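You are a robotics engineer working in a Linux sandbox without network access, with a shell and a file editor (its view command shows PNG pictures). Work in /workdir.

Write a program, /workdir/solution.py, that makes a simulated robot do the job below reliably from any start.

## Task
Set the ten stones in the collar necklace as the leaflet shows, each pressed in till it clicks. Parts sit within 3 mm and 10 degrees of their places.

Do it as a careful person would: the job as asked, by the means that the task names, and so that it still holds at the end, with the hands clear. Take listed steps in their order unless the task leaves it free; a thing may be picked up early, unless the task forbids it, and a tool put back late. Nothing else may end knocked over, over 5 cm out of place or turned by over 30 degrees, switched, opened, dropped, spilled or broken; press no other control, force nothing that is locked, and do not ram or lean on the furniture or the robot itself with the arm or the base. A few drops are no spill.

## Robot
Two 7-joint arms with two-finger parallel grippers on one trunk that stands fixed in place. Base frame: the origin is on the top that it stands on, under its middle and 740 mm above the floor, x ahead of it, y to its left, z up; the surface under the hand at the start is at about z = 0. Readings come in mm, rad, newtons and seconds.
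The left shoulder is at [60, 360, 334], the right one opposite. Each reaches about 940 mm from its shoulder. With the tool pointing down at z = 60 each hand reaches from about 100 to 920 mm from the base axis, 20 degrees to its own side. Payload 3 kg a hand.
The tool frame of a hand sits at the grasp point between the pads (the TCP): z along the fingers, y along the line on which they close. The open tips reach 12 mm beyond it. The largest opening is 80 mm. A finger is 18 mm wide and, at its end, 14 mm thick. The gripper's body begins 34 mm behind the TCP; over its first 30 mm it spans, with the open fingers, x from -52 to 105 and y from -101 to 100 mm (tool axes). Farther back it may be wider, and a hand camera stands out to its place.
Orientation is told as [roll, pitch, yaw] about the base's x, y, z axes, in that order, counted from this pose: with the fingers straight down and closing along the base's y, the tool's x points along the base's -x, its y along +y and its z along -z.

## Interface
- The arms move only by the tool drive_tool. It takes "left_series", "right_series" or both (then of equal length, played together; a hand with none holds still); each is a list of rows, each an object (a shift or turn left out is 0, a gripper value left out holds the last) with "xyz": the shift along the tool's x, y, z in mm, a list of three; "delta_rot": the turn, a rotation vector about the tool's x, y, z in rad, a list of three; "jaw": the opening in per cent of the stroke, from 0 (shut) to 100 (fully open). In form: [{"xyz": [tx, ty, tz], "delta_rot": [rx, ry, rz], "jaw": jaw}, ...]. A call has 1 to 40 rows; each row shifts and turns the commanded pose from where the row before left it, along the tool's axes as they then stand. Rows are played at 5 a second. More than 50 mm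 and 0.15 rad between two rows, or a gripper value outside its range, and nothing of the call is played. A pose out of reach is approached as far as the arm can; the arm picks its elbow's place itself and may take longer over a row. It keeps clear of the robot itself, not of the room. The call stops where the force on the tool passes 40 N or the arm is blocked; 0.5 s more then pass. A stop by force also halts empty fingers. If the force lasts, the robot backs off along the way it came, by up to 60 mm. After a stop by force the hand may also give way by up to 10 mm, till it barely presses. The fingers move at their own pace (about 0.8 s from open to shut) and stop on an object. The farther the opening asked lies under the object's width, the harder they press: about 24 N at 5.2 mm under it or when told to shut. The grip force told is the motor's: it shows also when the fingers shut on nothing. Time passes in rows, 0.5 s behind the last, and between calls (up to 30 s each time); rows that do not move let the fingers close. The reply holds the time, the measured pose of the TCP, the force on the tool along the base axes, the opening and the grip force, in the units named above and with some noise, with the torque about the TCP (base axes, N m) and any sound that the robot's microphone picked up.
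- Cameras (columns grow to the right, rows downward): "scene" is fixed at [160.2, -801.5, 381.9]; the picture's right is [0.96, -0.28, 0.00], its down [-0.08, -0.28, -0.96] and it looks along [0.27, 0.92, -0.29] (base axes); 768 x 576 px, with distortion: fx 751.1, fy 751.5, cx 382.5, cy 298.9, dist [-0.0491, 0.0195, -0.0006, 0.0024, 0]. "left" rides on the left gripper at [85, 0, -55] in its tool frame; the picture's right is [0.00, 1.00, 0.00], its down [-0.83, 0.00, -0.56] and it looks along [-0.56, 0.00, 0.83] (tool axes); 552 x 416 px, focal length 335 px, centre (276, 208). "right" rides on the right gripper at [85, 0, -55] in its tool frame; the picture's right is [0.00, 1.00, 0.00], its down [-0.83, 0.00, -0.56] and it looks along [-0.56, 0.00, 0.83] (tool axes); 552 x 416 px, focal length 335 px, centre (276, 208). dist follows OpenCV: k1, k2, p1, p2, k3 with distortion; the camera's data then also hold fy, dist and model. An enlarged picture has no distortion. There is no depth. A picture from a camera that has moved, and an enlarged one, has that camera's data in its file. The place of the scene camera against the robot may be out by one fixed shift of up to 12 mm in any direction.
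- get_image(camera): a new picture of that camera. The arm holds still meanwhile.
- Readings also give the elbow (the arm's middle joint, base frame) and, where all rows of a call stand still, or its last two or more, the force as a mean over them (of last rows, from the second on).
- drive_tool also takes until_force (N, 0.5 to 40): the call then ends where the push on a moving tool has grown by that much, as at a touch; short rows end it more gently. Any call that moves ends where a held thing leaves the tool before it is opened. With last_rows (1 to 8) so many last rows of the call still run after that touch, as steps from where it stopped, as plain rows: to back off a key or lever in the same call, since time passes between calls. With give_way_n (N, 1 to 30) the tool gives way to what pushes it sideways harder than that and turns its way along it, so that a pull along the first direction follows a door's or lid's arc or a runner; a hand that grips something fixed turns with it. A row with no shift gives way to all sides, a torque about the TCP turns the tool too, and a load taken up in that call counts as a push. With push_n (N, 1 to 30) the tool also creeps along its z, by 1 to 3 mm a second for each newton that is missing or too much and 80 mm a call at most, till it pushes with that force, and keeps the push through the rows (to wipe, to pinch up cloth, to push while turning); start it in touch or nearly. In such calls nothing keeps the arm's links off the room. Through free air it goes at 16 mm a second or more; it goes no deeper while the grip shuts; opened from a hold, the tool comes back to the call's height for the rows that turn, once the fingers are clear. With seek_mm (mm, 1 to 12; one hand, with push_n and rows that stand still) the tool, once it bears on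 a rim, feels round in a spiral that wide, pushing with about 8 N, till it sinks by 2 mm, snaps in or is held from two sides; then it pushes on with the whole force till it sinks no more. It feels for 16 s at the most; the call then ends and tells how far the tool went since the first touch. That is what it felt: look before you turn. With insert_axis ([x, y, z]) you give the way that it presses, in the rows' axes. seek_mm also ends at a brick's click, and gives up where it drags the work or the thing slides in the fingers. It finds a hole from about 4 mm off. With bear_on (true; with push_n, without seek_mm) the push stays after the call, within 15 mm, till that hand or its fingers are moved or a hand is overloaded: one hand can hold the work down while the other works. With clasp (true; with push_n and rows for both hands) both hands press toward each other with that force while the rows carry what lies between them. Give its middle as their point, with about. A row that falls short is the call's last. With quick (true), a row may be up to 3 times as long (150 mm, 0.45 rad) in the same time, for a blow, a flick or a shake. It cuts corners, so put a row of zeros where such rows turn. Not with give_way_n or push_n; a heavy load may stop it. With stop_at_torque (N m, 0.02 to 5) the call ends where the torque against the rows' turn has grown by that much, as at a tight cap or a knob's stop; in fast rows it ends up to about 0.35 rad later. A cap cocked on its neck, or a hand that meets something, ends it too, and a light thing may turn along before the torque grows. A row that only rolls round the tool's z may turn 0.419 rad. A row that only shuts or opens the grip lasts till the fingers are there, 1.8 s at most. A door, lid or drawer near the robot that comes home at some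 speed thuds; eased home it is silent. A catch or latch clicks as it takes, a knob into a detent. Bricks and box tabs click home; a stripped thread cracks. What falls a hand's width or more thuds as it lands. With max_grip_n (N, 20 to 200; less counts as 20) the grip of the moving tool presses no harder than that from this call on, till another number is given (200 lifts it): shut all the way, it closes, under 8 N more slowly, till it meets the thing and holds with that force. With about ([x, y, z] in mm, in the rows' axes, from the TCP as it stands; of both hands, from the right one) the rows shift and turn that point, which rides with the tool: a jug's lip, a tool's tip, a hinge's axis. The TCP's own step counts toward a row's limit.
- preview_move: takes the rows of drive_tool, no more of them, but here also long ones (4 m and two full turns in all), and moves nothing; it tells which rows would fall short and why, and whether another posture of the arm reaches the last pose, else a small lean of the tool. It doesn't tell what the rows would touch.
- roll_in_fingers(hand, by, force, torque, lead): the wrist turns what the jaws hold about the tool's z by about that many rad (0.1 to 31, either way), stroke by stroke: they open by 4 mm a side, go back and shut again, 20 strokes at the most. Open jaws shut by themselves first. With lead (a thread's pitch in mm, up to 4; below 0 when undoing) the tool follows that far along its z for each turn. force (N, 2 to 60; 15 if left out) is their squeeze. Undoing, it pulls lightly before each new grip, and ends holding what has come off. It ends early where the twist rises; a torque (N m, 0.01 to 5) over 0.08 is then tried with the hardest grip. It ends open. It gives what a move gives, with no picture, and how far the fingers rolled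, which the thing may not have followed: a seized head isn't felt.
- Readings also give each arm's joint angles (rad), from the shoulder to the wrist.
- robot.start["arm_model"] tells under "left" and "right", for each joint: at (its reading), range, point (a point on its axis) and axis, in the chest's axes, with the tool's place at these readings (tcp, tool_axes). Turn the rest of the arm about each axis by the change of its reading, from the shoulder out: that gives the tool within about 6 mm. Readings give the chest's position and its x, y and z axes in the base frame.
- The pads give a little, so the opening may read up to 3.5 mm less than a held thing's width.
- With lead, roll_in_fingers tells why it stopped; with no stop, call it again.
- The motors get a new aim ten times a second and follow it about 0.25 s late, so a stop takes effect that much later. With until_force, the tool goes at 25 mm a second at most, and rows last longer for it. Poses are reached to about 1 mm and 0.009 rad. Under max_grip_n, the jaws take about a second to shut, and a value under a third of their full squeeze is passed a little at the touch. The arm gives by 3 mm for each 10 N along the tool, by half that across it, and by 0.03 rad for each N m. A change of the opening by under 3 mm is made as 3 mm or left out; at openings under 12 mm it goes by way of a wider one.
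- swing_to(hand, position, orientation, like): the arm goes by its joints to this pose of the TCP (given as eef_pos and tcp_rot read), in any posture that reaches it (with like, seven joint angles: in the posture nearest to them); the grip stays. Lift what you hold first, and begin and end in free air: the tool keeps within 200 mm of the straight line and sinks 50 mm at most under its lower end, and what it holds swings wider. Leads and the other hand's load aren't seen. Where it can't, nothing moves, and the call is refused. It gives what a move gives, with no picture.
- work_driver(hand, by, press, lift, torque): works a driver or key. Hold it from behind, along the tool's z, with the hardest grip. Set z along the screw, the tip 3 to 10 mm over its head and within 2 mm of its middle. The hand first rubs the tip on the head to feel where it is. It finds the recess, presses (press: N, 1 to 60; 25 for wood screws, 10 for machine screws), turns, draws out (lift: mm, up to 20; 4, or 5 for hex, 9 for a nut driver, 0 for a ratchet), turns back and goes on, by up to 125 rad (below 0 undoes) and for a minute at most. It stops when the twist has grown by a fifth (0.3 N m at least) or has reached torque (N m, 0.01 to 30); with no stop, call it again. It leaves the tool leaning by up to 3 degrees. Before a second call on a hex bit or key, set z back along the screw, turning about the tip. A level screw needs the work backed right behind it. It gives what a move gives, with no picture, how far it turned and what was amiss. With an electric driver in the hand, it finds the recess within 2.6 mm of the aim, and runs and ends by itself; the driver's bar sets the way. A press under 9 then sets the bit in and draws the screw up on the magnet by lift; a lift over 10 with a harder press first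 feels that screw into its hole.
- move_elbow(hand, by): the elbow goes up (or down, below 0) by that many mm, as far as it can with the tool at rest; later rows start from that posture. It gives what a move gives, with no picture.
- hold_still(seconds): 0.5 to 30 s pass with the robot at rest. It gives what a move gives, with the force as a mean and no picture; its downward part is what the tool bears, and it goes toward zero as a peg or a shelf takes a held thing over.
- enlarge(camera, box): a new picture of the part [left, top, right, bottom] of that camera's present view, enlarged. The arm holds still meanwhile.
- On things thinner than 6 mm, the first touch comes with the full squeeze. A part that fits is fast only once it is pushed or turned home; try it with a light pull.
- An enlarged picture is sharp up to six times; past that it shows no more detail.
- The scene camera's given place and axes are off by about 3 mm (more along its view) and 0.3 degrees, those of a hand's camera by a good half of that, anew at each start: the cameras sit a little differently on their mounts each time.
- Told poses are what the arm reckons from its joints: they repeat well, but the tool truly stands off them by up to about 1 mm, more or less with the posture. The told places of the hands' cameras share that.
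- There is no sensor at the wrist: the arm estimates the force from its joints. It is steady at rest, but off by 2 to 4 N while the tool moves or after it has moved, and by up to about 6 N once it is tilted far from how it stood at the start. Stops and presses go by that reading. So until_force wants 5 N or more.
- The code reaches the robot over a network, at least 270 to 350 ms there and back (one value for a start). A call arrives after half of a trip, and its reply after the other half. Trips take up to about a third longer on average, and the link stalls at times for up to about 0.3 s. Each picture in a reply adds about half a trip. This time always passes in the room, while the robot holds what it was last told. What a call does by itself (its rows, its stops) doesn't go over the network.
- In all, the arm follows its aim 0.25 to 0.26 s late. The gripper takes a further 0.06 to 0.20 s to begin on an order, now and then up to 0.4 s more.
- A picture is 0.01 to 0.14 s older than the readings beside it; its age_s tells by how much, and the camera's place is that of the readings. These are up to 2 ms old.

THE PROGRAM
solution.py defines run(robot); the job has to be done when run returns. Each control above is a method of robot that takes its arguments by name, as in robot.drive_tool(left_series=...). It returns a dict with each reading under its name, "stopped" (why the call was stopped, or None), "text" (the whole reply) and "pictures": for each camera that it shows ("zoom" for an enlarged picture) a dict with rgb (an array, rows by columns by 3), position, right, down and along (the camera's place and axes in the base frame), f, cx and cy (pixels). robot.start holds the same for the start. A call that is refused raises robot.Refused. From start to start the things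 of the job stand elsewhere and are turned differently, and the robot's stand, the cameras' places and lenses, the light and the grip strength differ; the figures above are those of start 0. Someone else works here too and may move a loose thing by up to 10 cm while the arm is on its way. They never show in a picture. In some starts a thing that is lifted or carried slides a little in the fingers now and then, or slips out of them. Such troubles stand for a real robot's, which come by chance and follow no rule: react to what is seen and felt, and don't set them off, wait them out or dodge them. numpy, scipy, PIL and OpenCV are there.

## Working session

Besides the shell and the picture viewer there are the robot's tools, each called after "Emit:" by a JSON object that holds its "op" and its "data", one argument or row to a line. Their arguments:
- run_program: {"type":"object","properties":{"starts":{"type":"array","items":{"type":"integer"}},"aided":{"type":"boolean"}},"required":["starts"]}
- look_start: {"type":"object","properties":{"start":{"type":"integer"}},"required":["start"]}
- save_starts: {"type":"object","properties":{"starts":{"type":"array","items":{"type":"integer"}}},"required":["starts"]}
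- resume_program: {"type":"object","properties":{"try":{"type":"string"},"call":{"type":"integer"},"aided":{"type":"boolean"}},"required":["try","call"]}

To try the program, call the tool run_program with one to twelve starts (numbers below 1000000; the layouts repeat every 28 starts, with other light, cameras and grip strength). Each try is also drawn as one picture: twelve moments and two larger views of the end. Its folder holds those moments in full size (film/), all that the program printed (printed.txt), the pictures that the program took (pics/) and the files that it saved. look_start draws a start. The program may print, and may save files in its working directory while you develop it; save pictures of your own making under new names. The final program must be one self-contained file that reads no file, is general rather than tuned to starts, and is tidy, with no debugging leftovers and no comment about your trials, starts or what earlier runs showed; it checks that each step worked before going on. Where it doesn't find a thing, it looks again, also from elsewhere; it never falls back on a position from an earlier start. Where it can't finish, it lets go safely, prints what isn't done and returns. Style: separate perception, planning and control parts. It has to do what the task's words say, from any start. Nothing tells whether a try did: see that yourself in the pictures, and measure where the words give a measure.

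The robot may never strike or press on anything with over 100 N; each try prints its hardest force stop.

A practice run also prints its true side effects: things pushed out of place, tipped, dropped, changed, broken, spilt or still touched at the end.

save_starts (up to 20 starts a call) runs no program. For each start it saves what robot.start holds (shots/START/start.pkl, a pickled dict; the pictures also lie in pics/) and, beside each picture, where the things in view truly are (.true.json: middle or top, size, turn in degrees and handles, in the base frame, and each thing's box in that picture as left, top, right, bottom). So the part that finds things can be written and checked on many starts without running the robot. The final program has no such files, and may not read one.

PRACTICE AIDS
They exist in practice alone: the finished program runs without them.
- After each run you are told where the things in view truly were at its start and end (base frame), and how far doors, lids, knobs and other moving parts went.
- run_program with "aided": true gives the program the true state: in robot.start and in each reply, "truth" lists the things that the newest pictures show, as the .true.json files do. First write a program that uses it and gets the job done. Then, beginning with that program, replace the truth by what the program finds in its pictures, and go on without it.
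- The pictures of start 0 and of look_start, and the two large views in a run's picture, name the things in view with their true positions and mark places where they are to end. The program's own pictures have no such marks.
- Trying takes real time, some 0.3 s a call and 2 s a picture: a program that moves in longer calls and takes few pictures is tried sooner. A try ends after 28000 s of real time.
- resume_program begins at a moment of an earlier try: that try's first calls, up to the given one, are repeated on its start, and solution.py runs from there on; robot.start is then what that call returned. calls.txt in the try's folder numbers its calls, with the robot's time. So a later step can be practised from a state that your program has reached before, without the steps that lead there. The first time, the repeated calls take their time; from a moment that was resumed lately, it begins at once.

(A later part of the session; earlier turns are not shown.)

```bash
cd /workdir; for s in 9 24 5; do echo "=== $s"; grep -v -e '####' -e ' pv ' runs/013_start$s/printed.txt | cut -c1-190 | head -150; done
```

```text
=== 9
[  8    16] collar [394. -42.] 0.0 leaflet [542. -68.] -5.0
[ 29    35] calibration share 0.78
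[ 29    35] calibrated left 4 [395.82 -40.51] -0.12 [1.41 0.28 0.79] [-1.9  1.5 -0.2]
[ 53    62] calibration share 0.92
[ 53    62] calibrated right 4 [395.15 -39.61] 0.09 [-0.48  2.37 -0.66] [1.9 0.5 3.9]
[ 56    67] lying purple [331.1 127.7  -0.1] 75.6 0.12 fine [ 0.  -0.2 -0. ] [ 0.  -0.   0.4] 0.79
[ 57    67] lying green [ 306.  -226.8   -0.1] -21.6 0.16 fine [-0.2  0.2 -0. ] [-0.1  0.1 -0.9] 0.7
[ 58    67] lying yellow [ 378.3 -290.9   -0.2] 14.9 0.67 fine [-0.1  0.   0. ] [-0.   0.  -8.1] 0.81
[ 59    67] lying blue [ 371.7 -243.8   -0. ] 28.5 0.11 fine [-0.2  0.1 -0. ] [-0.   0.1 -0.2] 0.83
[ 64    77] lying green [413.3 293.6  -0.2] 17.2 0.22 fine [-0.1 -0.1 -0. ] [-0.1 -0.1  0.4] 0.73
[ 65    77] lying pink [456.  208.5   0.1] 6.1 0.11 fine [-0.2 -0.1  0. ] [-0.  -0.1 -1.3] 0.76
[ 66    77] lying yellow [516.2 219.    0.1] 17.1 0.41 fine [0.7 0.2 0. ] [-0.1 -0.1  1. ] 0.89
[ 67    77] lying blue [313.2 172.6   0. ] -5.5 0.1 fine [-0.1  0.  -0. ] [ 0.  -0.3 -0.9] 0.62
[ 73    88] lying red [ 100.1 -197.8   -0.2] 32.4 0.29 fine [ 0.4  0.1 -0. ] [-0.1  0.1 -0.6] 0.95
[ 74    88] lying pink [ 184.5 -173.    -0.1] -6.1 0.15 fine [0.4 0.1 0. ] [-0.   0.   1.8] 0.81
[ 74    88] ----- middle purple stone
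[ 77    96] grip 0 left [331.06 127.48  18.4    0.     0.     1.06] 18.4 1.06 4
[ 79   100] lying purple [332.  127.6   0.1] 75.9 0.06 fine [-0.1 -0.1  0.1] [ 0.  -0.1 -0.4] 0.94
[ 83   106] gap 17.3 width 18.4 force 34.2
[ 85   110] held purple [0.14 0.1  0.31] [ 0.1 -0.1  0.4] [0.91 0.91 0.91 0.4  0.33 0.27 0.23 0.91 0.91]
[ 87   113] held purple [ 0.52  0.18 -0.07] [ 0.  -0.1 -0.2] [0.86 0.83 0.83 0.35 0.38 0.24 0.17 0.44 0.83]
[ 88   113] hover collar [ 0.41 -0.2   0.24] 0.66
[ 91   118] entry [257.55 -40.25  41.31  -0.     0.01  -0.27] lag [ 0.05  0.15 -0.01] short 1.19 [0.15 0.05] [0.6, 2.2, 8.5]
[ 92   120]    >>  snap
[ 92   120] press 5.5 0.09 [-0.05  0.05] [-0.5, 6.3, 16.5] snap
[ 96   124] seated middle purple stone [ 0.05 -0.11  0.48] [ 0.  -0.   0.1] 0.95 0.97
[ 96   124] ----- middle red stone
[ 98   128] grip 0 left [ 100.42 -197.69   18.4     0.      0.     -1.93] 23.1 4.56 4
[100   132] lying red [ 100.4 -198.1   -0.2] 32.1 0.09 fine [-0.   0.1  0.1] [-0.1  0.2 -0.6] 0.9
[104   138] gap 21.8 width 23.1 force 34.0
middle red stone: the left hand did not get to its place
[113   157] grip 0 left [383.15 -39.62  38.4    0.     0.    -1.05] 21.0 1.15 4
[115   160] lying red [383.8 -39.2  20. ] 121.4 0.06 fine [-0.   0.1  0.1] [-0.   0.2 -0.2] 0.95
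[119   166] gap 19.7 width 21.0 force 33.8
[121   169] held red [ 0.12 -0.08  0.57] [ 0.1 -0.   0.1] [0.96 0.96 0.96 0.47 0.47]
[123   172] held red [ 0.13  0.12 -0.96] [0. 0. 0.] [0.93 0.93 0.46 0.38 0.42]
[124   172] hover collar [0.51 0.04 0.13] 0.79
[127   176] entry [308.06 -40.3   42.03   0.01   0.    -0.  ] lag [-0.36  0.3   0.27] short 0.47 [-0.16 -0.  ] [-0.8, 1.6, 2.7]
[128   178] press 5.5 0.27 [ 0.14 -0.4 ] [-3.6, 4.2, 14.3] 
[129   180]    >>  snap
[129   180] press 8.0 -0.63 [-0.16 -0.2 ] [-3.5, 7.5, 18.5] snap
[133   184] seated middle red stone [ 0.38 -0.11  0.37] [ 0.1 -0.2 -0.2] 0.95 0.98
[133   184] ----- left pink stone
[134   187] grip 0 left [ 184.83 -172.95   18.4     0.      0.     -1.38] 16.4 1.49 4
[138   190] lying pink [ 197.  -121.5    0. ] 0.7 0.06 fine [-0.1  0.2  0.1] [ 0.  -0.1  0.8] 0.83
left pink stone: the pink stone is no longer where it was
[140   195] grip 0 left [ 196.93 -121.35   18.4     0.      0.     -1.28] 16.4 1.08 4
[142   197] lying pink [ 197.  -121.7   -0. ] 2.0 0.06 fine [-0.1  0.2  0.1] [-0.   0.  -0.1] 0.89
[147   204] gap 15.4 width 16.4 force 33.7
[149   207] held pink [-0.19  0.05  0.69] [-0.5 -0.3  1.7] [0.91 0.91 0.92]
[151   210] held pink [ 0.38 -0.24 -0.3 ] [ 0.2  0.2 -1.8] [0.91 0.91 0.86]
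[152   210] hover collar [ 0.32 -0.13  0.03] 0.61
[155   215] entry [278.59  -4.3   41.23   0.     0.01  -0.26] lag [ 0.21 -0.1   0.57] short 1.47 [ 0.11 -0.5 ] [0.6, 3.8, 5.6]
[156   216]    >>  snap
[156   216] press 5.5 0.27 [-0.39 -0.1 ] [-1.4, 6.4, 14.8] snap
[160   221] seated left pink stone [-0.27 -0.06  0.85] [ 0.   0.1 -0.1] 0.97 0.95
[160   221] ----- right pink stone
[162   225] grip 0 left [455.89 208.45  18.4    0.     0.    -0.44] 17.0 0.25 4
[164   228] lying pink [456.5 208.9   0.1] 3.4 0.06 fine [-0.1  0.1  0.1] [-0.  -0.1  1. ] 0.93
[168   234] gap 15.6 width 17.0 force 33.6
[170   238] held pink [-0.45  0.02  0.33] [-0.1 -0.   0.1] [0.9  0.91 0.91]
[172   241] held pink [ 0.12  0.02 -0.33] [-0.1 -0.1 -0.2] [0.88 0.58 0.67]
[173   241] hover collar [ 0.56 -0.16  0.1 ] 0.65
[176   246] entry [279.59 -76.54  41.19  -0.     0.01   0.  ] lag [-0.29  0.04  0.31] short 1.21 [-0.19 -0.06] [1.1, 2.1, 2.0]
[177   248] press 5.5 1.01 [-0.09 -0.16] [-1.4, 7.2, 14.5] 
[178   249]    >>  snap
[178   249] press 8.0 0.11 [-0.49  0.24] [-2.8, 9.4, 19.3] snap
[182   254] seated right pink stone [-0.22  0.05  1.12] [-0.2  0.2  0.3] 1.0 0.99
[182   254] ----- left green stone
[183   256] grip 4 left [ 305.84 -226.62   18.4     0.      0.     -1.18] 21.2 3.19 4
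[185   259] lying green [ 305.6 -227.5   -0.1] -23.0 0.05 fine [-0.   0.1 -0. ] [ 0.1  0.1 -0. ] 0.84
[189   265] gap 19.9 width 21.2 force 34.1
[191   270] held green [ 0.26 -1.29  0.45] [-0.  -0.2  0.1] [0.9 0.9 0.9]
[193   273] held green [ 1.57  1.41 -1.88] [ 0.9  1.1 -0.5] [0.93 0.93 0.85]
[194   273] hover collar [0.27 0.35 0.07] 0.56
[198   278] entry [314.85  -3.47  43.36   0.02  -0.02   0.79] lag [ 0.65  0.27 -0.66] short 0.14 [0.85 0.67] [2.9, 1.9, -0.8]
[199   280] press 5.5 -0.56 [0.75 0.37] [1.9, 5.6, 12.5] 
[200   282]    >>  snap
[200   282] press 8.0 -1.46 [0.95 0.77] [0.8, 8.5, 16.4] snap
[204   286] seated left green stone [0.46 0.37 0.26] [ 0.4 -0.3  0.3] 0.9 1.0
[204   286] ----- right green stone
[206   290] grip 0 left [413.18 293.48  18.4    0.     0.    -0.48] 21.2 0.86 4
[208   294] lying green [413.8 293.5  -0.3] 17.8 0.09 fine [-0.1  0.1  0. ] [-0.1 -0.   0. ] 0.83
[210   294] lying yellow [408.  296.6  -0.1] 29.2 1.62 fine [ 0.6  0.4 -0. ] [0.  0.  3.3] 0.18
Traceback (most recent call last):
  File "solution.py", line 1472, in run
    try: _run(_Rec(robot))
         ~~~~^^^^^^^^^^^^^
  File "solution.py", line 1434, in run
    setter.set_stone(bezel)
    ~~~~~~~~~~~~~~~~^^^^^^^
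  File "solution.py", line 1421, in set_stone
    self.place(self.pick(stone, bezel), bezel)
               ~~~~~~~~~^^^^^^^^^^^^^^
  File "solution.py", line 1274, in pick
    self.bench.loose.remove(stone)
    ~~~~~~~~~~~~~~~~~~~~~~~^^^^^^^
ValueError: list.remove(x): x not in list

=== 24
[  8    17] collar [346.  58.] 0.0 leaflet [494.  12.] 5.0
[ 24    35] calibration share 0.9
[ 24    35] calibrated left 3 [345.19  59.81] 0.06 [ 1.11  0.39 -0.26] [ 1.8  2.6 -2.1]
[ 46    64] calibration share 0.81
[ 46    64] calibrated right 4 [345.27  58.35] -0.24 [ 1.99 -1.12  0.82] [0.5 0.4 3.5]
[ 50    72] lying red [ 304.6 -205.2   -0.1] 142.4 0.13 fine [-0.1  0.1 -0. ] [-0.1  0.2  0.3] 0.69
[ 51    72] lying green [447.1  99.9  -0.2] 8.3 0.93 fine [-1.  -0.4 -0. ] [ 0.1  0.1 -3.2] 0.45
[ 52    72] lying blue [ 333.1 -145.3   -0. ] 15.5 0.1 fine [-0.2 -0.  -0. ] [ 0.  -0.1  1.7] 0.61
[ 57    82] lying green [445.9 100.6  -0.2] 3.9 0.97 fine [-0.8  0.2 -0. ] [0.1 0.1 0.8] 0.49
[ 58    82] lying pink [262.7 285.5   0. ] 13.8 0.09 fine [-0.  -0.2  0. ] [-0.  -0.   0.3] 0.75
[ 59    82] lying yellow [434.9 269.8   0.1] 2.6 0.51 fine [0.7 0.4 0. ] [ 0.  -0.1 -5.8] 0.97
[ 65    94] lying green [143.1  77.   -0.2] -5.1 0.34 fine [ 0.1 -0.2 -0. ] [ 0.  -0.1  1.7] 0.6
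[ 66    94] lying pink [97.3 66.6 -0.2] 10.9 0.27 fine [ 0.1 -0.1  0. ] [ 0.2  0.1 -0.4] 0.9
[ 67    94] lying blue [126.4 154.8  -0.1] 10.9 0.19 fine [ 0.1 -0.1 -0. ] [ 0.1  0.  -1.5] 0.88
[ 73   107] lying purple [112.2 207.5  -0.2] -86.2 0.49 fine [ 0.3 -0.2 -0. ] [-0.1  0.1  2.6] 0.92
[ 74   107] lying green [445.6 101.2  -0.2] 6.8 1.34 fine [ 0.9  0.4 -0. ] [ 0.2  0.  -2.7] 0.45
[ 75   107] lying yellow [ 227.4 -128.9   -0. ] -4.3 0.27 fine [-0.1 -0.3  0. ] [-0.1 -0.  -2.5] 0.92
[ 80   116] lying pink [ 303.3 -204.5   -0.2] 13.6 1.88 fine [-0.4 -0.3 -0. ] [ 0.  -0.1 -3. ] 0.32
[ 84   122] lying green [445.1 101.   -0.2] 2.4 0.37 fine [-0.   0.3 -0. ] [-0.1 -0.   2.1] 0.78
[ 88   129] lying red [ 304.2 -205.2   -0.2] -36.8 0.2 fine [ 0.1  0.3 -0. ] [ 0.  -0.  -0.9] 0.8
[ 95   140] lying red [ 305.  -203.6   -0.2] 143.0 0.16 fine [ 0.   0.2 -0. ] [-0.   0.  -0.4] 0.85
[ 95   140] ----- middle purple stone
[ 98   150] grip 0 right [112.53 207.28  18.4    0.     0.     1.94] 18.4 5.49 4
[100   157] lying purple [112.8 205.4  -0.4] -83.2 0.11 fine [ 0.  -0.   0.1] [-0.2  0.3 -0.3] 0.95
[104   164] gap 17.0 width 18.4 force 43.1
[106   169] held purple [-1.16 -0.17  0.05] [-0.4 -0.  -0.3] [0.91 0.91 0.91 0.29 0.16 0.22 0.3  0.35 0.91]
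[108   172] held purple [ 0.62 -0.55  0.12] [-0.2 -0.3  0.2] [0.91 0.93 0.93 0.33 0.15 0.26 0.31 0.4  0.93]
[109   172] hover collar [ 0.2  -0.43 -0.05] 0.72
[113   179] entry [207.9   59.76  41.98   0.01   0.     3.4 ] lag [ 0.2  -0.06 -0.08] short 1.52 [0.3  0.64] [-1.5, -2.5, 6.6]
[114   181]    >>  snap
[114   181] press 5.5 0.22 [0.2  0.14] [-2.0, -6.6, 17.4] snap
[118   186] seated middle purple stone [ 0.84 -0.38  0.28] [ 0.1 -0.4 -0.2] 0.9 0.96
[118   186] ----- middle red stone
[120   191] grip 0 right [ 305.02 -203.43   18.4     0.      0.      0.  ] 23.1 2.53 4
[122   198] lying red [ 304.3 -204.9   -0.2] 142.3 0.08 fine [-0.1  0.   0.1] [-0.2  0.3  0.1] 0.97
[126   205] gap 21.6 width 23.1 force 43.0
[128   210] held red [-0.01 -1.26  0.08] [-0.4  0.   0.9] [0.92 0.93 0.93 0.39 0.92]
[130   213] held red [0.03 0.25 0.34] [-0.   0.2 -0.1] [0.94 0.94 0.94 0.46 0.94]
[131   213] hover collar [-0.26  0.04  0.04] 0.71
[134   218] entry [257.12  59.87  41.11  -0.     0.     0.64] lag [-0.32 -0.37 -0.11] short 1.49 [-0.32  0.23] [-0.5, -1.5, 5.1]
[135   220]    >>  snap
[135   220] press 5.5 0.39 [0.08 0.03] [-1.7, -2.9, 14.8] snap
[139   225] seated middle red stone [-0.1   0.27 -0.11] [-0.1 -0.4  0.2] 0.87 0.96
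[139   225] ----- left pink stone
[141   230]    >> stopped (right hand): the force on the tool passed its limit at 55 N (the readings are from after the stop); the commanded pose is now the measured one 
left pink stone: the right hand did not get to its place
[146   243] grip 0 left [97.35 66.48 18.4   0.    0.   -2.44] 17.0 3.78 6
[148   253] lying pink [96.  66.4 -0.3] 11.3 0.09 fine [0.1 0.1 0.1] [-0.1  0.1  0.3] 0.96
[152   260] gap 15.4 width 17.0 force 43.2
[154   265] held pink [-0.24  0.65  0.02] [0.5 0.6 0.9] [0.9  0.91 0.91]
[156   268] held pink [-0.01 -0.53  0.01] [ 0.1 -0.1 -1.2] [0.9  0.85 0.8 ]
[157   268] hover collar [-0.19 -0.05 -0.14] 0.76
[161   275] entry [227.3   96.41  42.23   0.01  -0.    -0.52] lag [-0.6  -0.31 -0.03] short 1.17 [-0.3  -0.31] [-0.6, 1.6, 10.7]
[162   277]    >>  snap
[162   277] press 5.5 0.37 [-0.   -0.11] [-1.7, 3.3, 26.0] snap
[166   282] seated left pink stone [-0.35  0.5   0.5 ] [0.1 0.  0.6] 0.97 0.95
[166   282] ----- right pink stone
[169   291] grip 0 right [262.65 285.3   18.4    0.     0.     1.29] 17.0 2.56 4
[171   298] lying pink [262.8 284.    0. ] 13.3 0.05 fine [-0.  -0.1  0. ] [ 0.1 -0.   0.5] 0.94
[175   305] gap 15.0 width 17.0 force 42.5
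[177   309] held pink [ 0.62 -0.74  0.66] [ 0.1 -0.4 -0.9] [0.89 0.92 0.89]
[179   313] held pink [ 0.6  -0.09 -0.7 ] [0.1 0.1 0.3] [0.9  0.8  0.77]
[180   313] hover collar [ 0.15 -0.13 -0.26] 0.77
[184   319] entry [227.06  23.64  42.58   0.     0.01   0.53] lag [ 0.74 -0.24 -0.38] short 1.32 [0.44 0.16] [0.4, -0.7, 3.5]
[185   321]    >>  snap
[185   321] press 5.5 0.32 [ 0.14 -0.14] [-4.1, -5.7, 16.2] snap
[189   326] seated right pink stone [-0.35 -0.57  0.48] [ 0.  -0.1  0.6] 0.97 0.97
[189   326] ----- left green stone
[191   331] grip 0 right [143.2   76.81  18.4    0.     0.     3.87] 21.2 2.7 4
[195   337] lying green [ 50.  113.6  -0.6] 31.1 0.27 fine [ 0.3  0.1 -0. ] [-0.1 -0.1  0.7] 0.75
[196   337] lying yellow [ 59.1 116.2  -0.8] 4.8 4.09 fine [-0.9  0.6  0. ] [-0. -0.  3.] 0.3
left green stone: the green stone is no longer where it was
[200   352] grip 0 left [445.1  101.31  19.08   0.01  -0.17  -0.05] 19.4 10.68 4
[202   356] lying green [455.2 100.8  -0.6] 2.8 2.22 fine [0.2 0.7 0. ] [ 0.  -0.   0.2] 0.21
[204   356] lying green [434.3 101.7  19. ] 85.9 3.72 fine [ 0.7 -0.4  0. ] [0.  0.  3.5] 0.15
left green stone: the green stone is no longer where it was
[207   366] grip 0 right [ 50.25 113.68  18.4    0.     0.     0.55] 18.0 6.82 6
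[209   375] lying green [ 50.5 113.9  -0.3] 31.8 0.07 fine [-0.1 -0.   0.1] [-0.  -0.2 -0. ] 0.84
[213   382] gap 16.8 width 18.0 force 42.7
[215   386] held green [-0.98  0.13 -1.7 ] [0.3 1.  1.2] [0.88 0.85 0.22]
[217   389] held green [0.04 0.16 0.17] [ 0.4 -0.2  0.2] [0.89 0.88 0.86]
[218   389] hover collar [-0.22 -0.32 -0.37] 0.65
[222   396] entry [265.33  94.99  42.46   0.01  -0.02   1.54] lag [ 0.07  0.21 -0.86] short 0.14 [-0.03  0.81] [-0.5, 3.7, 1.4]
[223   398]    >>  snap
[223   398] press 5.5 -1.06 [0.07 1.11] [0.3, 2.1, 10.4] snap
[227   402] seated left green stone [-0.16 -0.01 -0.24] [ 0.4  0.2 -1.2] 0.82 0.95
[227   402] ----- right green stone
right green stone: no green stone is to be seen
right green stone: no green stone is to be seen
right green stone: no green stone is to be seen
right green stone: no green stone is to be seen
right green stone: no green stone is to be seen
right green stone: no green stone is to be seen
right green stone: no green stone is to be seen
right green stone: no green stone is to be seen
[227   402] ----- left yellow stone
[229   407]    >> stopped (right hand): the force on the tool passed its limit at 40 N (the readings are from after the stop); the commanded pose is now the measured one 
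left yellow stone: the right hand did not get to its place
[233   420] grip 0 left [435.58 270.23  18.4    0.     0.     0.07] 16.9 2.67 4
[235   424] lying yellow [433.4 270.    0.4] -5.5 0.74 fine [ 1.2  0.2 -0. ] [ 0.  -0.1  2.6] 1.0
[239   431] gap 14.7 width 16.9 force 43.1
[241   435] held yellow [ 0.3  -0.64 -0.5 ] [-0.4 -0.5 -0.5] [0.87 0.32 0.38]
[243   438] held yellow [0.55 0.08 0.9 ] [ 0.3 -0.   0.2] [0.92 0.3  0.26]
[244   438] hover collar [ 0.03  0.18 -0.26] 0.82
[247   444] entry [317.11 144.38  41.84   0.01   0.01  -0.38] lag [-0.11  0.02  0.86] short 1.76 [-0.01 -0.08] [0.8, 0.7, 5.0]
[248   445]    >>  snap
[248   445] press 5.5 0.86 [0.09 0.22] [-3.2, 2.5, 20.2] snap
[252   450] seated left yellow stone [-0.5   0.26  0.12] [-0.1 -0.4 -0.5] 0.88 0.87
[252   450] ----- right yellow stone
[254   455] grip 0 left [ 227.32 -129.2    18.4     0.      0.     -1.43] 16.4 1.06 4
[256   458] lying yellow [ 227.5 -128.6    0.2] 3.6 0.72 fine [ 0.2 -1.1 -0. ] [-0.1 -0.  -9.6] 0.95
[260   465] gap 15.2 width 16.4 force 42.5
[262   469] held yellow [-0.25 -0.91 -0.13] [-0.4 -0.2 -0.9] [0.94 0.3  0.36]
[264   472] held yellow [-0.12 -0.31 -0.35] [-0.1  0.1  0.2] [0.88 0.34 0.37]
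[265   472] hover collar [ 0.36  0.26 -0.34] 0.81
[268   478] entry [318.49 -22.46  41.85   0.     0.01  -0.25] lag [0.21 0.16 0.05] short 1.15 [ 0.11 -0.04] [-0.6, -2.7, 4.5]
[269   480]    >>  snap
[269   480] press 5.5 -0.05 [-0.29 -0.54] [-1.6, -0.8, 14.0] snap
[273   485] seated right yellow stone [-0.71  0.63  0.35] [-0.2  0.1 -0.3] 0.95 0.87
[273   485] ----- left blue stone
[275   492] grip 0 right [126.52 154.64  18.4    0.     0.     1.73] 17.0 1.38 4
[277   498] lying blue [124.9 153.6  -0.4] 10.0 0.12 fine [-0.1  0.1  0. ] [ 0.2  0.1 -0.4] 0.95
[281   505] gap 15.4 width 17.0 force 43.3
[283   509] held blue [ 1.28 -0.71 -0.03] [ 0.1  0.1 -0.8] [0.94 0.96 0.91]
[285   512] held blue [-0.18 -0.15 -0.28] [ 0.6 -0.3  0.4] [0.92 0.93 0.91]
[286   512] hover collar [-0.44  0.07 -0.36] 0.74
[289   518] entry [286.7  125.89  41.27  -0.     0.01   0.53] lag [ 0.   -0.39 -0.77] short 1.23 [0.3  0.31] [-0.9, -1.9, 3.4]
[290   520] press 5.5 1.03 [0.5  0.41] [-3.4, -6.8, 13.9] 
[291   521]    >>  snap
[291   521] press 8.0 0.13 [ 0.1  -0.39] [-3.6, -9.8, 18.1] snap
[295   527] seated left blue stone [-0.41 -0.02  0.41] [ 0.3 -0.6  0.7] 0.98 0.98
[295   527] ----- right blue stone
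[297   531] grip 0 right [ 332.9  -145.34   18.4     0.      0.      1.09] 16.4 0.07 4
[299   534] lying blue [ 332.4 -145.9   -0.1] 17.4 0.04 fine [-0. -0.  0.] [ 0.1 -0.   0.1] 0.95
[303   541] gap 15.2 width 16.4 force 43.5
[305   545] held blue [ 1.35 -1.21 -0.14] [ 0.6 -0.5  0.4] [0.86 0.86 0.86]
[307   548] held blue [ 0.33  0.28 -0.25] [ 0.1 -0.   0.1] [0.85 0.85 0.85]
[308   548] hover collar [ 0.22  0.12 -0.1 ] 0.81
[311   554] entry [286.65  -6.88  42.28  -0.01   0.01   0.25] lag [-0.05 -0.32  0.12] short 0.92 [ 0.15 -0.22] [-0.8, -0.9, 2.7]
[312   556] press 5.5 0.72 [0.55 0.28] [-2.2, -1.2, 13.6] 
[313   557]    >>  snap
[313   557] press 8.0 -0.08 [0.15 0.18] [-4.6, -5.1, 20.0] snap
[317   562] seated right blue stone [-0.08 -0.29 -0.  ] [ 0.1 -0.2 -0.7] 0.97 0.97
not set: ['right green stone']
=== 5
[  8    16] collar [346.  10.] 0.0 leaflet [512. -14.] 1.0
[ 30    36] calibration share 0.91
[ 30    36] calibrated left 4 [345.36  10.57] -0.01 [-0.09 -1.83  2.8 ] [-0.5 -1.2  1.8]
[ 52    61] calibration share 0.93
[ 52    61] calibrated right 4 [345.48  10.74] 0.07 [ 1.82 -2.29 -2.71] [-1.8  0.4 -2.2]
[ 55    66] lying purple [468.4 -39.7  -0.1] 143.9 0.19 fine [-0.2 -0.  -0. ] [-0.1 -0.1  0.5] 0.93
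[ 56    66] lying red [ 374.8 -156.4   -0.1] 22.1 0.12 fine [-0.3 -0.  -0. ] [ 0.   0.2 -0.5] 0.92
[ 57    66] lying pink [ 234.2 -150.3    0.1] 15.7 0.1 fine [ 0.1 -0.1  0. ] [-0.   0.1 -0.6] 0.59
[ 58    66] lying yellow [ 285.2 -177.4   -0.1] 7.6 0.17 fine [-0.  0.  0.] [-0.  -0.1 -0.4] 0.73
[ 63    75] lying green [353.5 174.    0. ] 79.3 0.1 fine [-0.3 -0.1 -0. ] [0.2 0.  0.6] 0.68
[ 64    75] lying pink [336.5 307.6   0.1] 4.9 0.07 fine [-0.1 -0.1  0. ] [ 0.  -0.1  1. ] 0.74
[ 65    75] lying yellow [374.6 225.2  -0.2] 0.5 0.48 fine [-0.2 -0.   0. ] [-0.1  0.2 -6.8] 0.8
[ 66    75] lying blue [237.  292.1   0. ] -10.7 0.09 fine [ 0.1 -0.1  0. ] [-0.  -0.   0.3] 0.94
[ 72    86] lying green [128.7 -42.6  -0.2] 68.8 0.31 fine [ 0.3 -0.2 -0. ] [-0.1  0.  -0.8] 0.81
[ 73    86] lying blue [ 127.2 -231.6   -0.1] 16.7 0.19 fine [ 0.3  0.1 -0. ] [ 0.   0.  -0.7] 0.9
[ 73    86] ----- middle purple stone
[ 76    94] grip 0 left [461.79 -38.36  18.4    0.     0.     0.16] 23.1 8.57 4
[ 78    98] lying purple [469.3 -39.9  -0.1] 144.1 0.07 fine [-0.3 -0.   0.1] [-0.1  0.2 -0.2] 0.94
[ 82   104] gap 17.6 width 23.1 force 32.7
[ 84   109] held purple [ 3.52  0.1  -0.46] [ 2.  -2.8 27.5] [0.27 0.73 0.72 0.75 0.25 0.27 0.35 0.31 0.32]
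[ 86   112] held purple [1.36 0.92 1.3 ] [-1.1  0.7 -0.5] [0.95 0.95 0.95 0.43 0.3  0.23 0.37 0.37 0.95]
[ 87   112] hover collar [-0.06 -0.02  0.31] 0.8
middle purple stone: the purple stone has shifted in the fingers
[ 96   134] grip 0 right [333.48  10.73  38.4    0.     0.     2.62] 18.4 0.95 4
[100   139] lying purple [305.2   7.3  19.9] 123.4 0.24 fine [-0.1 -0.   0.1] [ 0.  -0.2  0.2] 0.85
middle purple stone: the purple stone is no longer where it was
[101   142] grip 0 right [305.13   7.3   38.4    0.     0.     2.42] 18.4 0.83 4
[103   144] lying purple [305.6   6.9  19.9] 124.3 0.1 fine [-0.   0.   0.1] [ 0.1 -0.4 -1.1] 0.96
[105   144] lying yellow [240.9  39.5  21.9] 60.8 3.05 fine [-0.5  0.5  0. ] [0.1 0.  2.8] 0.36
[106   144] lying yellow [181.1 -44.7  19.1] 42.2 4.28 fine [-0.1 -0.5  0. ] [ 0.  0. -1.] 0.32
[107   144] lying yellow [320.7  87.8  21.9] -10.0 2.45 fine [-0.6  1.2  0. ] [-0.  -0.   2.1] 0.26
[108   144] lying yellow [277.3  37.3  22.8] 2.4 2.43 fine [ 0.   0.5 -0. ] [-0.   0.   1.1] 0.23
[109   144] lying yellow [323.4  79.3  22.5] 25.1 2.06 fine [0.  0.9 0. ] [-0.1  0.   2.1] 0.27
[110   144] lying yellow [244.2 -27.3  22.2] 18.4 2.27 fine [-0.6 -0.2  0. ] [-0.   0.  -1.1] 0.2
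[111   144] lying yellow [274.7   2.2  22.7] -6.0 2.42 fine [-0.5  0.9  0. ] [-0.  -0.  -1.6] 0.22
[112   144] lying yellow [273.2 -28.1  22.6] -5.2 1.6 fine [ 0.5 -0.2 -0. ] [-0.   0.  -6.9] 0.16
[113   144] lying yellow [281.2 -30.9  23.1] 20.3 2.25 fine [ 0.8 -1.1 -0. ] [ 0. -0. -2.] 0.15
[114   144] lying yellow [290.8 -55.9  21.9] 20.1 2.31 fine [ 1.3 -0.3 -0. ] [0.1 0.  7.2] 0.29
[115   144] lying yellow [299.1 -55.2  22.5] 11.0 1.94 fine [-0.5 -0.2  0. ] [0.  0.  6.6] 0.28
[116   144] lying yellow [321.7 -71.9  21.7] 2.1 2.32 fine [ 0.2  0.6 -0. ] [-0.   0.  -2.5] 0.38
[117   144] lying yellow [327.3 -69.   22.3] -18.0 2.47 fine [-0.4 -0.6  0. ] [0.  0.  1.9] 0.18
middle purple stone: the purple stone needs another grip
[118   153] grip 0 right [301.25  10.25  38.4    0.     0.     3.2 ] 26.1 8.29 4
[120   155] lying purple [305.5   6.9  20.1] 123.0 0.05 fine [0.1 0.  0.1] [ 0.1 -0.2  0.1] 0.85
[122   155] lying yellow [184.1 -31.6  19.3] 21.0 2.63 fine [0. 0. 0.] [0. 0. 0.] 0.0
[123   155] lying yellow [230.9  11.   21.9] -24.0 2.18 fine [-1.1  0.7  0. ] [0.  0.  3.2] 0.3
[124   155] lying yellow [275.8  10.9  22.8] -13.5 1.98 fine [-0.2  0.3  0. ] [-0.   0.   0.6] 0.23
[125   155] lying yellow [282.3  45.1  22.6] 4.8 2.29 fine [-0.9 -0.2  0. ] [-0. -0. -3.] 0.22
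[126   155] lying yellow [293.1 -52.5  22. ] 4.2 2.33 fine [-1.  -0.6  0. ] [ 0.   0.  -3.4] 0.29
[127   155] lying yellow [292.2  74.2  22. ] -1.4 2.4 fine [-0.1  0.4 -0. ] [-0.  -0.  -0.3] 0.18
[128   155] lying yellow [298.9 -48.3  22.6] 11.9 1.76 fine [-0.7 -0.5 -0. ] [ 0.  -0.1  3.6] 0.3
[129   155] lying yellow [298.5  70.2  22.6] 15.3 1.91 fine [-0.5  0.5  0. ] [-0.1 -0.  -2.7] 0.29
[130   155] lying yellow [322.1 -68.8  21.8] -6.5 2.58 fine [-0.3 -0.7 -0. ] [0.  0.  1.3] 0.3
[131   155] lying yellow [327.  -62.3  22.4] 10.9 2.1 fine [0.7 0.5 0. ] [-0.   0.  -0.9] 0.2
[132   155] lying yellow [321.9  90.3  21.8] 10.0 2.62 fine [-0.6  0.6 -0. ] [-0.  0. -3.] 0.24
[133   155] lying yellow [326.8  84.5  22.5] 23.1 1.97 fine [-0.7  0.6  0. ] [-0.  -0.   1.6] 0.13
middle purple stone: the purple stone needs another grip
[134   164] grip 0 right [305.58   6.97  38.4    0.     0.     2.41] 18.4 0.82 4
[136   166] lying purple [305.1   7.1  19.9] 124.4 0.11 fine [-0.   0.1  0.1] [ 0.  -0.4 -1.1] 0.96
[138   166] lying green [347.9 134.4  19. ] 18.3 7.28 fine [-0.5  1.1  0. ] [-0.  -0.   0.7] 0.07
[139   166] lying yellow [239.3  40.4  21.9] 5.1 3.44 fine [-0.4 -0.3 -0. ] [ 0.  -0.   2.2] 0.39
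[140   166] lying yellow [180.2 -44.8  19.2] 71.9 4.28 fine [-0.4 -0.8  0. ] [ 0.  -0.  -5.6] 0.31
[141   166] lying yellow [320.2  87.9  22. ] 19.7 2.47 fine [-0.5  1.4  0. ] [-0.  -0.   3.4] 0.22
[142   166] lying yellow [276.7  37.7  22.8] 1.8 2.46 fine [-0.   0.3 -0. ] [-0.   0.  -0.4] 0.2
[143   166] lying yellow [323.   79.7  22.5] -4.3 2.09 fine [-0.   0.9  0. ] [-0.1 -0.   1.1] 0.24
[144   166] lying yellow [243.6 -27.2  22.3] -12.1 2.28 fine [-0.8 -0.2  0. ] [-0.  -0.  -1.7] 0.2
[145   166] lying yellow [274.    2.3  22.7] -6.3 2.41 fine [-0.7  1.9  0. ] [-0. -0. -2.] 0.33
[146   166] lying yellow [272.5 -28.1  22.6] -5.8 1.64 fine [ 0.3 -0.2 -0. ] [-0.   0.  -6.8] 0.22
[147   166] lying yellow [280.4 -31.1  23.1] 34.3 2.3 fine [-0.8  0.4  0. ] [ 0.  -0.  -0.7] 0.07
[148   166] lying yellow [291.3 -55.9  21.9] 2.0 2.23 fine [ 0.5 -0.1 -0. ] [ 0.   0.1 -3.9] 0.38
[149   166] lying yellow [298.1 -55.3  22.6] 0.1 1.91 fine [-0.   0.4 -0. ] [-0. -0. -1.] 0.24
[150   166] lying yellow [319.8 -72.4  21.8] 0.5 2.53 fine [ 1.   0.2 -0. ] [-0.  -0.   4.7] 0.38
[151   166] lying yellow [327.  -69.2  22.3] 11.0 2.46 fine [-0.4 -0.8  0. ] [ 0.   0.  -1.6] 0.17
middle purple stone: the purple stone needs another grip
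[152   176] grip 0 right [305.12   7.13  38.4    0.     0.     2.54] 18.8 3.72 4
[154   178] lying purple [305.4   7.   19.9] 124.7 0.11 fine [-0.   0.   0.1] [ 0.  -0.3 -1.6] 0.92
[156   178] lying yellow [242.   38.7  22. ] 26.9 2.22 fine [-1.6  0.1  0. ] [0.1 0.1 1.8] 0.34
[157   178] lying yellow [182.  -43.3  19.2] -79.7 4.14 fine [ 0.4 -0.8 -0. ] [ 0.   0.  -0.7] 0.31
[158   178] lying yellow [277.2  35.8  22.7] 0.6 1.92 fine [-0.2  0.6  0. ] [-0.   0.  -1.1] 0.19
[159   178] lying yellow [234.9 -26.5  22. ] -7.0 2.39 fine [-1.6  0.4  0. ] [-0.  0.  1.] 0.19
[160   178] lying yellow [277.   35.9  22.6] -29.4 1.92 fine [-0.2  0.5  0. ] [ 0.  -0.  -0.1] 0.18
[161   178] lying yellow [320.6  88.3  21.9] -8.4 2.54 fine [-0.   1.3  0. ] [-0.  -0.   4.2] 0.18
[162   178] lying yellow [244.6 -26.3  22.3] 22.1 2.2 fine [-0.5 -0.3  0. ] [-0.   0.  -4.1] 0.21
[163   178] lying yellow [324.1  80.1  22.5] 0.5 2.15 fine [ 0.3 -0.4 -0. ] [-0.  -0.   4.9] 0.26
[164   178] lying yellow [273.5   6.   20. ] -9.6 2.13 fine [-1.4  0.5  0. ] [-0.  -0.  -0.4] 0.29
[165   178] lying yellow [272.6 -27.5  22.5] 13.3 1.7 fine [-0.2 -0.8 -0. ] [ 0.  -0.  -3.4] 0.15
[166   178] lying yellow [284.  -29.3  22.9] 1.5 1.88 fine [ 0.8 -0.2 -0. ] [-0.  -0.   0.4] 0.15
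[167   178] lying yellow [293.8 -55.5  22. ] -14.7 1.98 fine [-1.1 -0.1  0. ] [ 0.  -0.   0.7] 0.26
[168   178] lying yellow [299.3 -54.2  22.6] 9.4 1.69 fine [0.7 0.4 0. ] [-0.   0.1  0.3] 0.24
[169   178] lying yellow [322.  -71.4  21.7] 3.0 2.38 fine [-0.2  0.9 -0. ] [-0.   0.  -3.4] 0.43
[170   178] lying yellow [327.9 -68.   22.3] 13.9 2.51 fine [-0.1 -0.2 -0. ] [-0.  -0.  -2.5] 0.15
[173   191] gap 17.2 width 18.8 force 33.2
[175   196] held purple [0.61 0.88 0.69] [-0.5 -0.4  0.6] [0.88 0.88 0.88 0.39 0.24 0.23 0.33 0.35 0.88]
[177   199] held purple [-0.08 -0.1  -0.64] [-0.3  0.1 -0.6] [0.87 0.86 0.87 0.37 0.24 0.19 0.32 0.27 0.86]
[178   199] hover collar [ 0.14  0.2  -0.2 ] 0.7
[181   204] entry [206.73   9.95  41.95   0.01   0.     0.39] lag [0.37 0.45 0.55] short 1.35 [0.07 0.05] [-2.2, -1.4, 6.2]
[182   205]    >>  snap
[182   205] press 5.5 0.05 [-0.03 -0.35] [-2.4, -3.2, 15.4] snap
[186   210] seated middle purple stone [-0.3  -0.24  0.61] [-0.2  0.1  0.6] 0.96 0.98
[186   210] ----- middle red stone
[188   214] grip 0 right [ 374.51 -156.39   18.4     0.      0.      0.38] 21.0 6.88 4
[190   217] lying red [ 375.  -156.5   -0.2] 20.8 0.07 fine [-0.1  0.   0.1] [-0.  -0.2  0.6] 0.97
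[194   223] gap 19.2 width 21.0 force 33.0
[196   226] held red [-0.75  0.47  0.1 ] [ 0.4  0.1 -0.2] [0.93 0.94 0.93 0.41 0.93]
middle red stone: the red stone cannot be set as it sits in the fingers
[203   239] grip 0 right [333.48  10.73  38.4    0.     0.     0.52] 21.0 6.93 4
[205   240] lying red [334.   11.   19.9] 30.0 0.09 fine [-0.   0.   0.1] [-0.  -0.2  0.3] 0.92
[209   246] gap 19.6 width 21.0 force 33.3
[211   248] held red [-0.42  0.55  0.57] [ 0.2  0.1 -0.2] [0.92 0.91 0.92 0.44 0.91]
middle red stone: the red stone cannot be set as it sits in the fingers
[218   260] grip 0 right [333.48  10.73  38.4    0.     0.     0.52] 21.0 6.93 4
[220   262] lying red [333.9  10.7  19.9] 29.8 0.09 fine [0.  0.1 0.1] [-0.  -0.3  0.6] 0.93
[224   268] gap 19.2 width 21.0 force 32.9
[226   270] held red [-0.48  0.47  0.06] [ 0.3  0.  -0.6] [0.94 0.94 0.41 0.35 0.43]
middle red stone: the red stone cannot be set as it sits in the fingers
[233   282] grip 0 right [333.48  10.73  38.4    0.     0.     0.26] 21.0 7.04 4
[235   283] lying red [333.4  10.5  19.8] 14.6 0.08 fine [-0.   0.1  0.1] [-0.  -0.2  1. ] 0.94
[239   290] gap 19.2 width 21.0 force 32.7
[241   291] held red [0.1  0.68 0.12] [ 0.4  0.1 -0.1] [0.94 0.94 0.94 0.41 0.41]
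middle red stone: the red stone cannot be set as it sits in the fingers
[248   304] grip 0 right [333.48  10.73  38.4    0.     0.     0.52] 21.0 6.93 4
[250   305] lying red [333.2  10.3  19.9] 29.9 0.08 fine [-0.   0.1  0.1] [-0.  -0.2  0.2] 0.93
[254   311] gap 19.6 width 21.0 force 33.1
[256   313] held red [-0.71  0.58  0.23] [ 0.1  0.1 -0.3] [0.91 0.91 0.91 0.41 0.44]
middle red stone: the red stone cannot be set as it sits in the fingers
[263   325] grip 0 right [333.48  10.73  38.4    0.     0.     0.52] 21.0 6.93 4
[265   327] lying red [333.8  10.4  19.9] 29.5 0.08 fine [0.  0.1 0.1] [-0.  -0.2  0.5] 0.93
[269   332] gap 19.6 width 21.0 force 32.8
[271   334] held red [-0.21  0.09  0.36] [ 0.   0.2 -0.2] [0.93 0.94 0.94 0.35 0.45]
middle red stone: the red stone cannot be set as it sits in the fingers
[278   347] grip 0 right [333.48  10.73  38.4    0.     0.     0.52] 21.0 6.93 4
[280   348] lying red [333.5  10.4  19.9] 30.0 0.08 fine [0.  0.1 0.1] [-0.  -0.2  0.4] 0.94
[284   354] gap 19.2 width 21.0 force 33.1
[286   356] held red [-0.2   0.36  0.01] [ 0.2  0.1 -0. ] [0.94 0.94 0.94 0.39 0.4 ]
middle red stone: the red stone cannot be set as it sits in the fingers
[293   368] grip 0 right [333.48  10.73  38.4    0.     0.     0.52] 21.0 6.93 4
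[295   370] lying red [334.   11.2  20. ] 29.8 0.08 fine [-0.   0.   0.1] [-0.  -0.2  0.4] 0.92
[299   376] gap 19.5 width 21.0 force 32.5
[301   377] held red [-0.59  0.35 -0.01] [ 0.   0.1 -0.1] [0.91 0.91 0.91 0.38 0.9 ]
middle red stone: the red stone cannot be set as it sits in the fingers
[301   377] ----- left pink stone
[310   396] grip 0 left [ 234.27 -150.4    18.4     0.      0.     -1.31] 17.0 1.49 4
[312   402] lying pink [ 234.4 -150.7   -0. ] 15.9 0.05 fine [-0.   0.1  0.1] [-0.1  0.  -0.6] 0.96
[316   408] gap 15.6 width 17.0 force 33.5
[318   411] held pink [0.51 0.14 0.41] [-0.3 -0.4  0.6] [0.91 0.91 0.91]
[320   414] held pink [ 0.12  0.06 -0.48] [0.4 0.3 0.1] [0.96 0.93 0.94]
[321   414] hover collar [0.1  0.11 0.06] 0.66
[324   419] entry [226.89  46.45  41.24  -0.    -0.    -0.54] lag [ 0.01 -0.05  0.46] short 0.96 [0.11 0.05] [1.3, 2.5, 7.7]
[325   420]    >>  snap
[325   420] press 5.5 0.26 [-0.19 -0.15] [-0.6, 2.2, 17.5] snap
```

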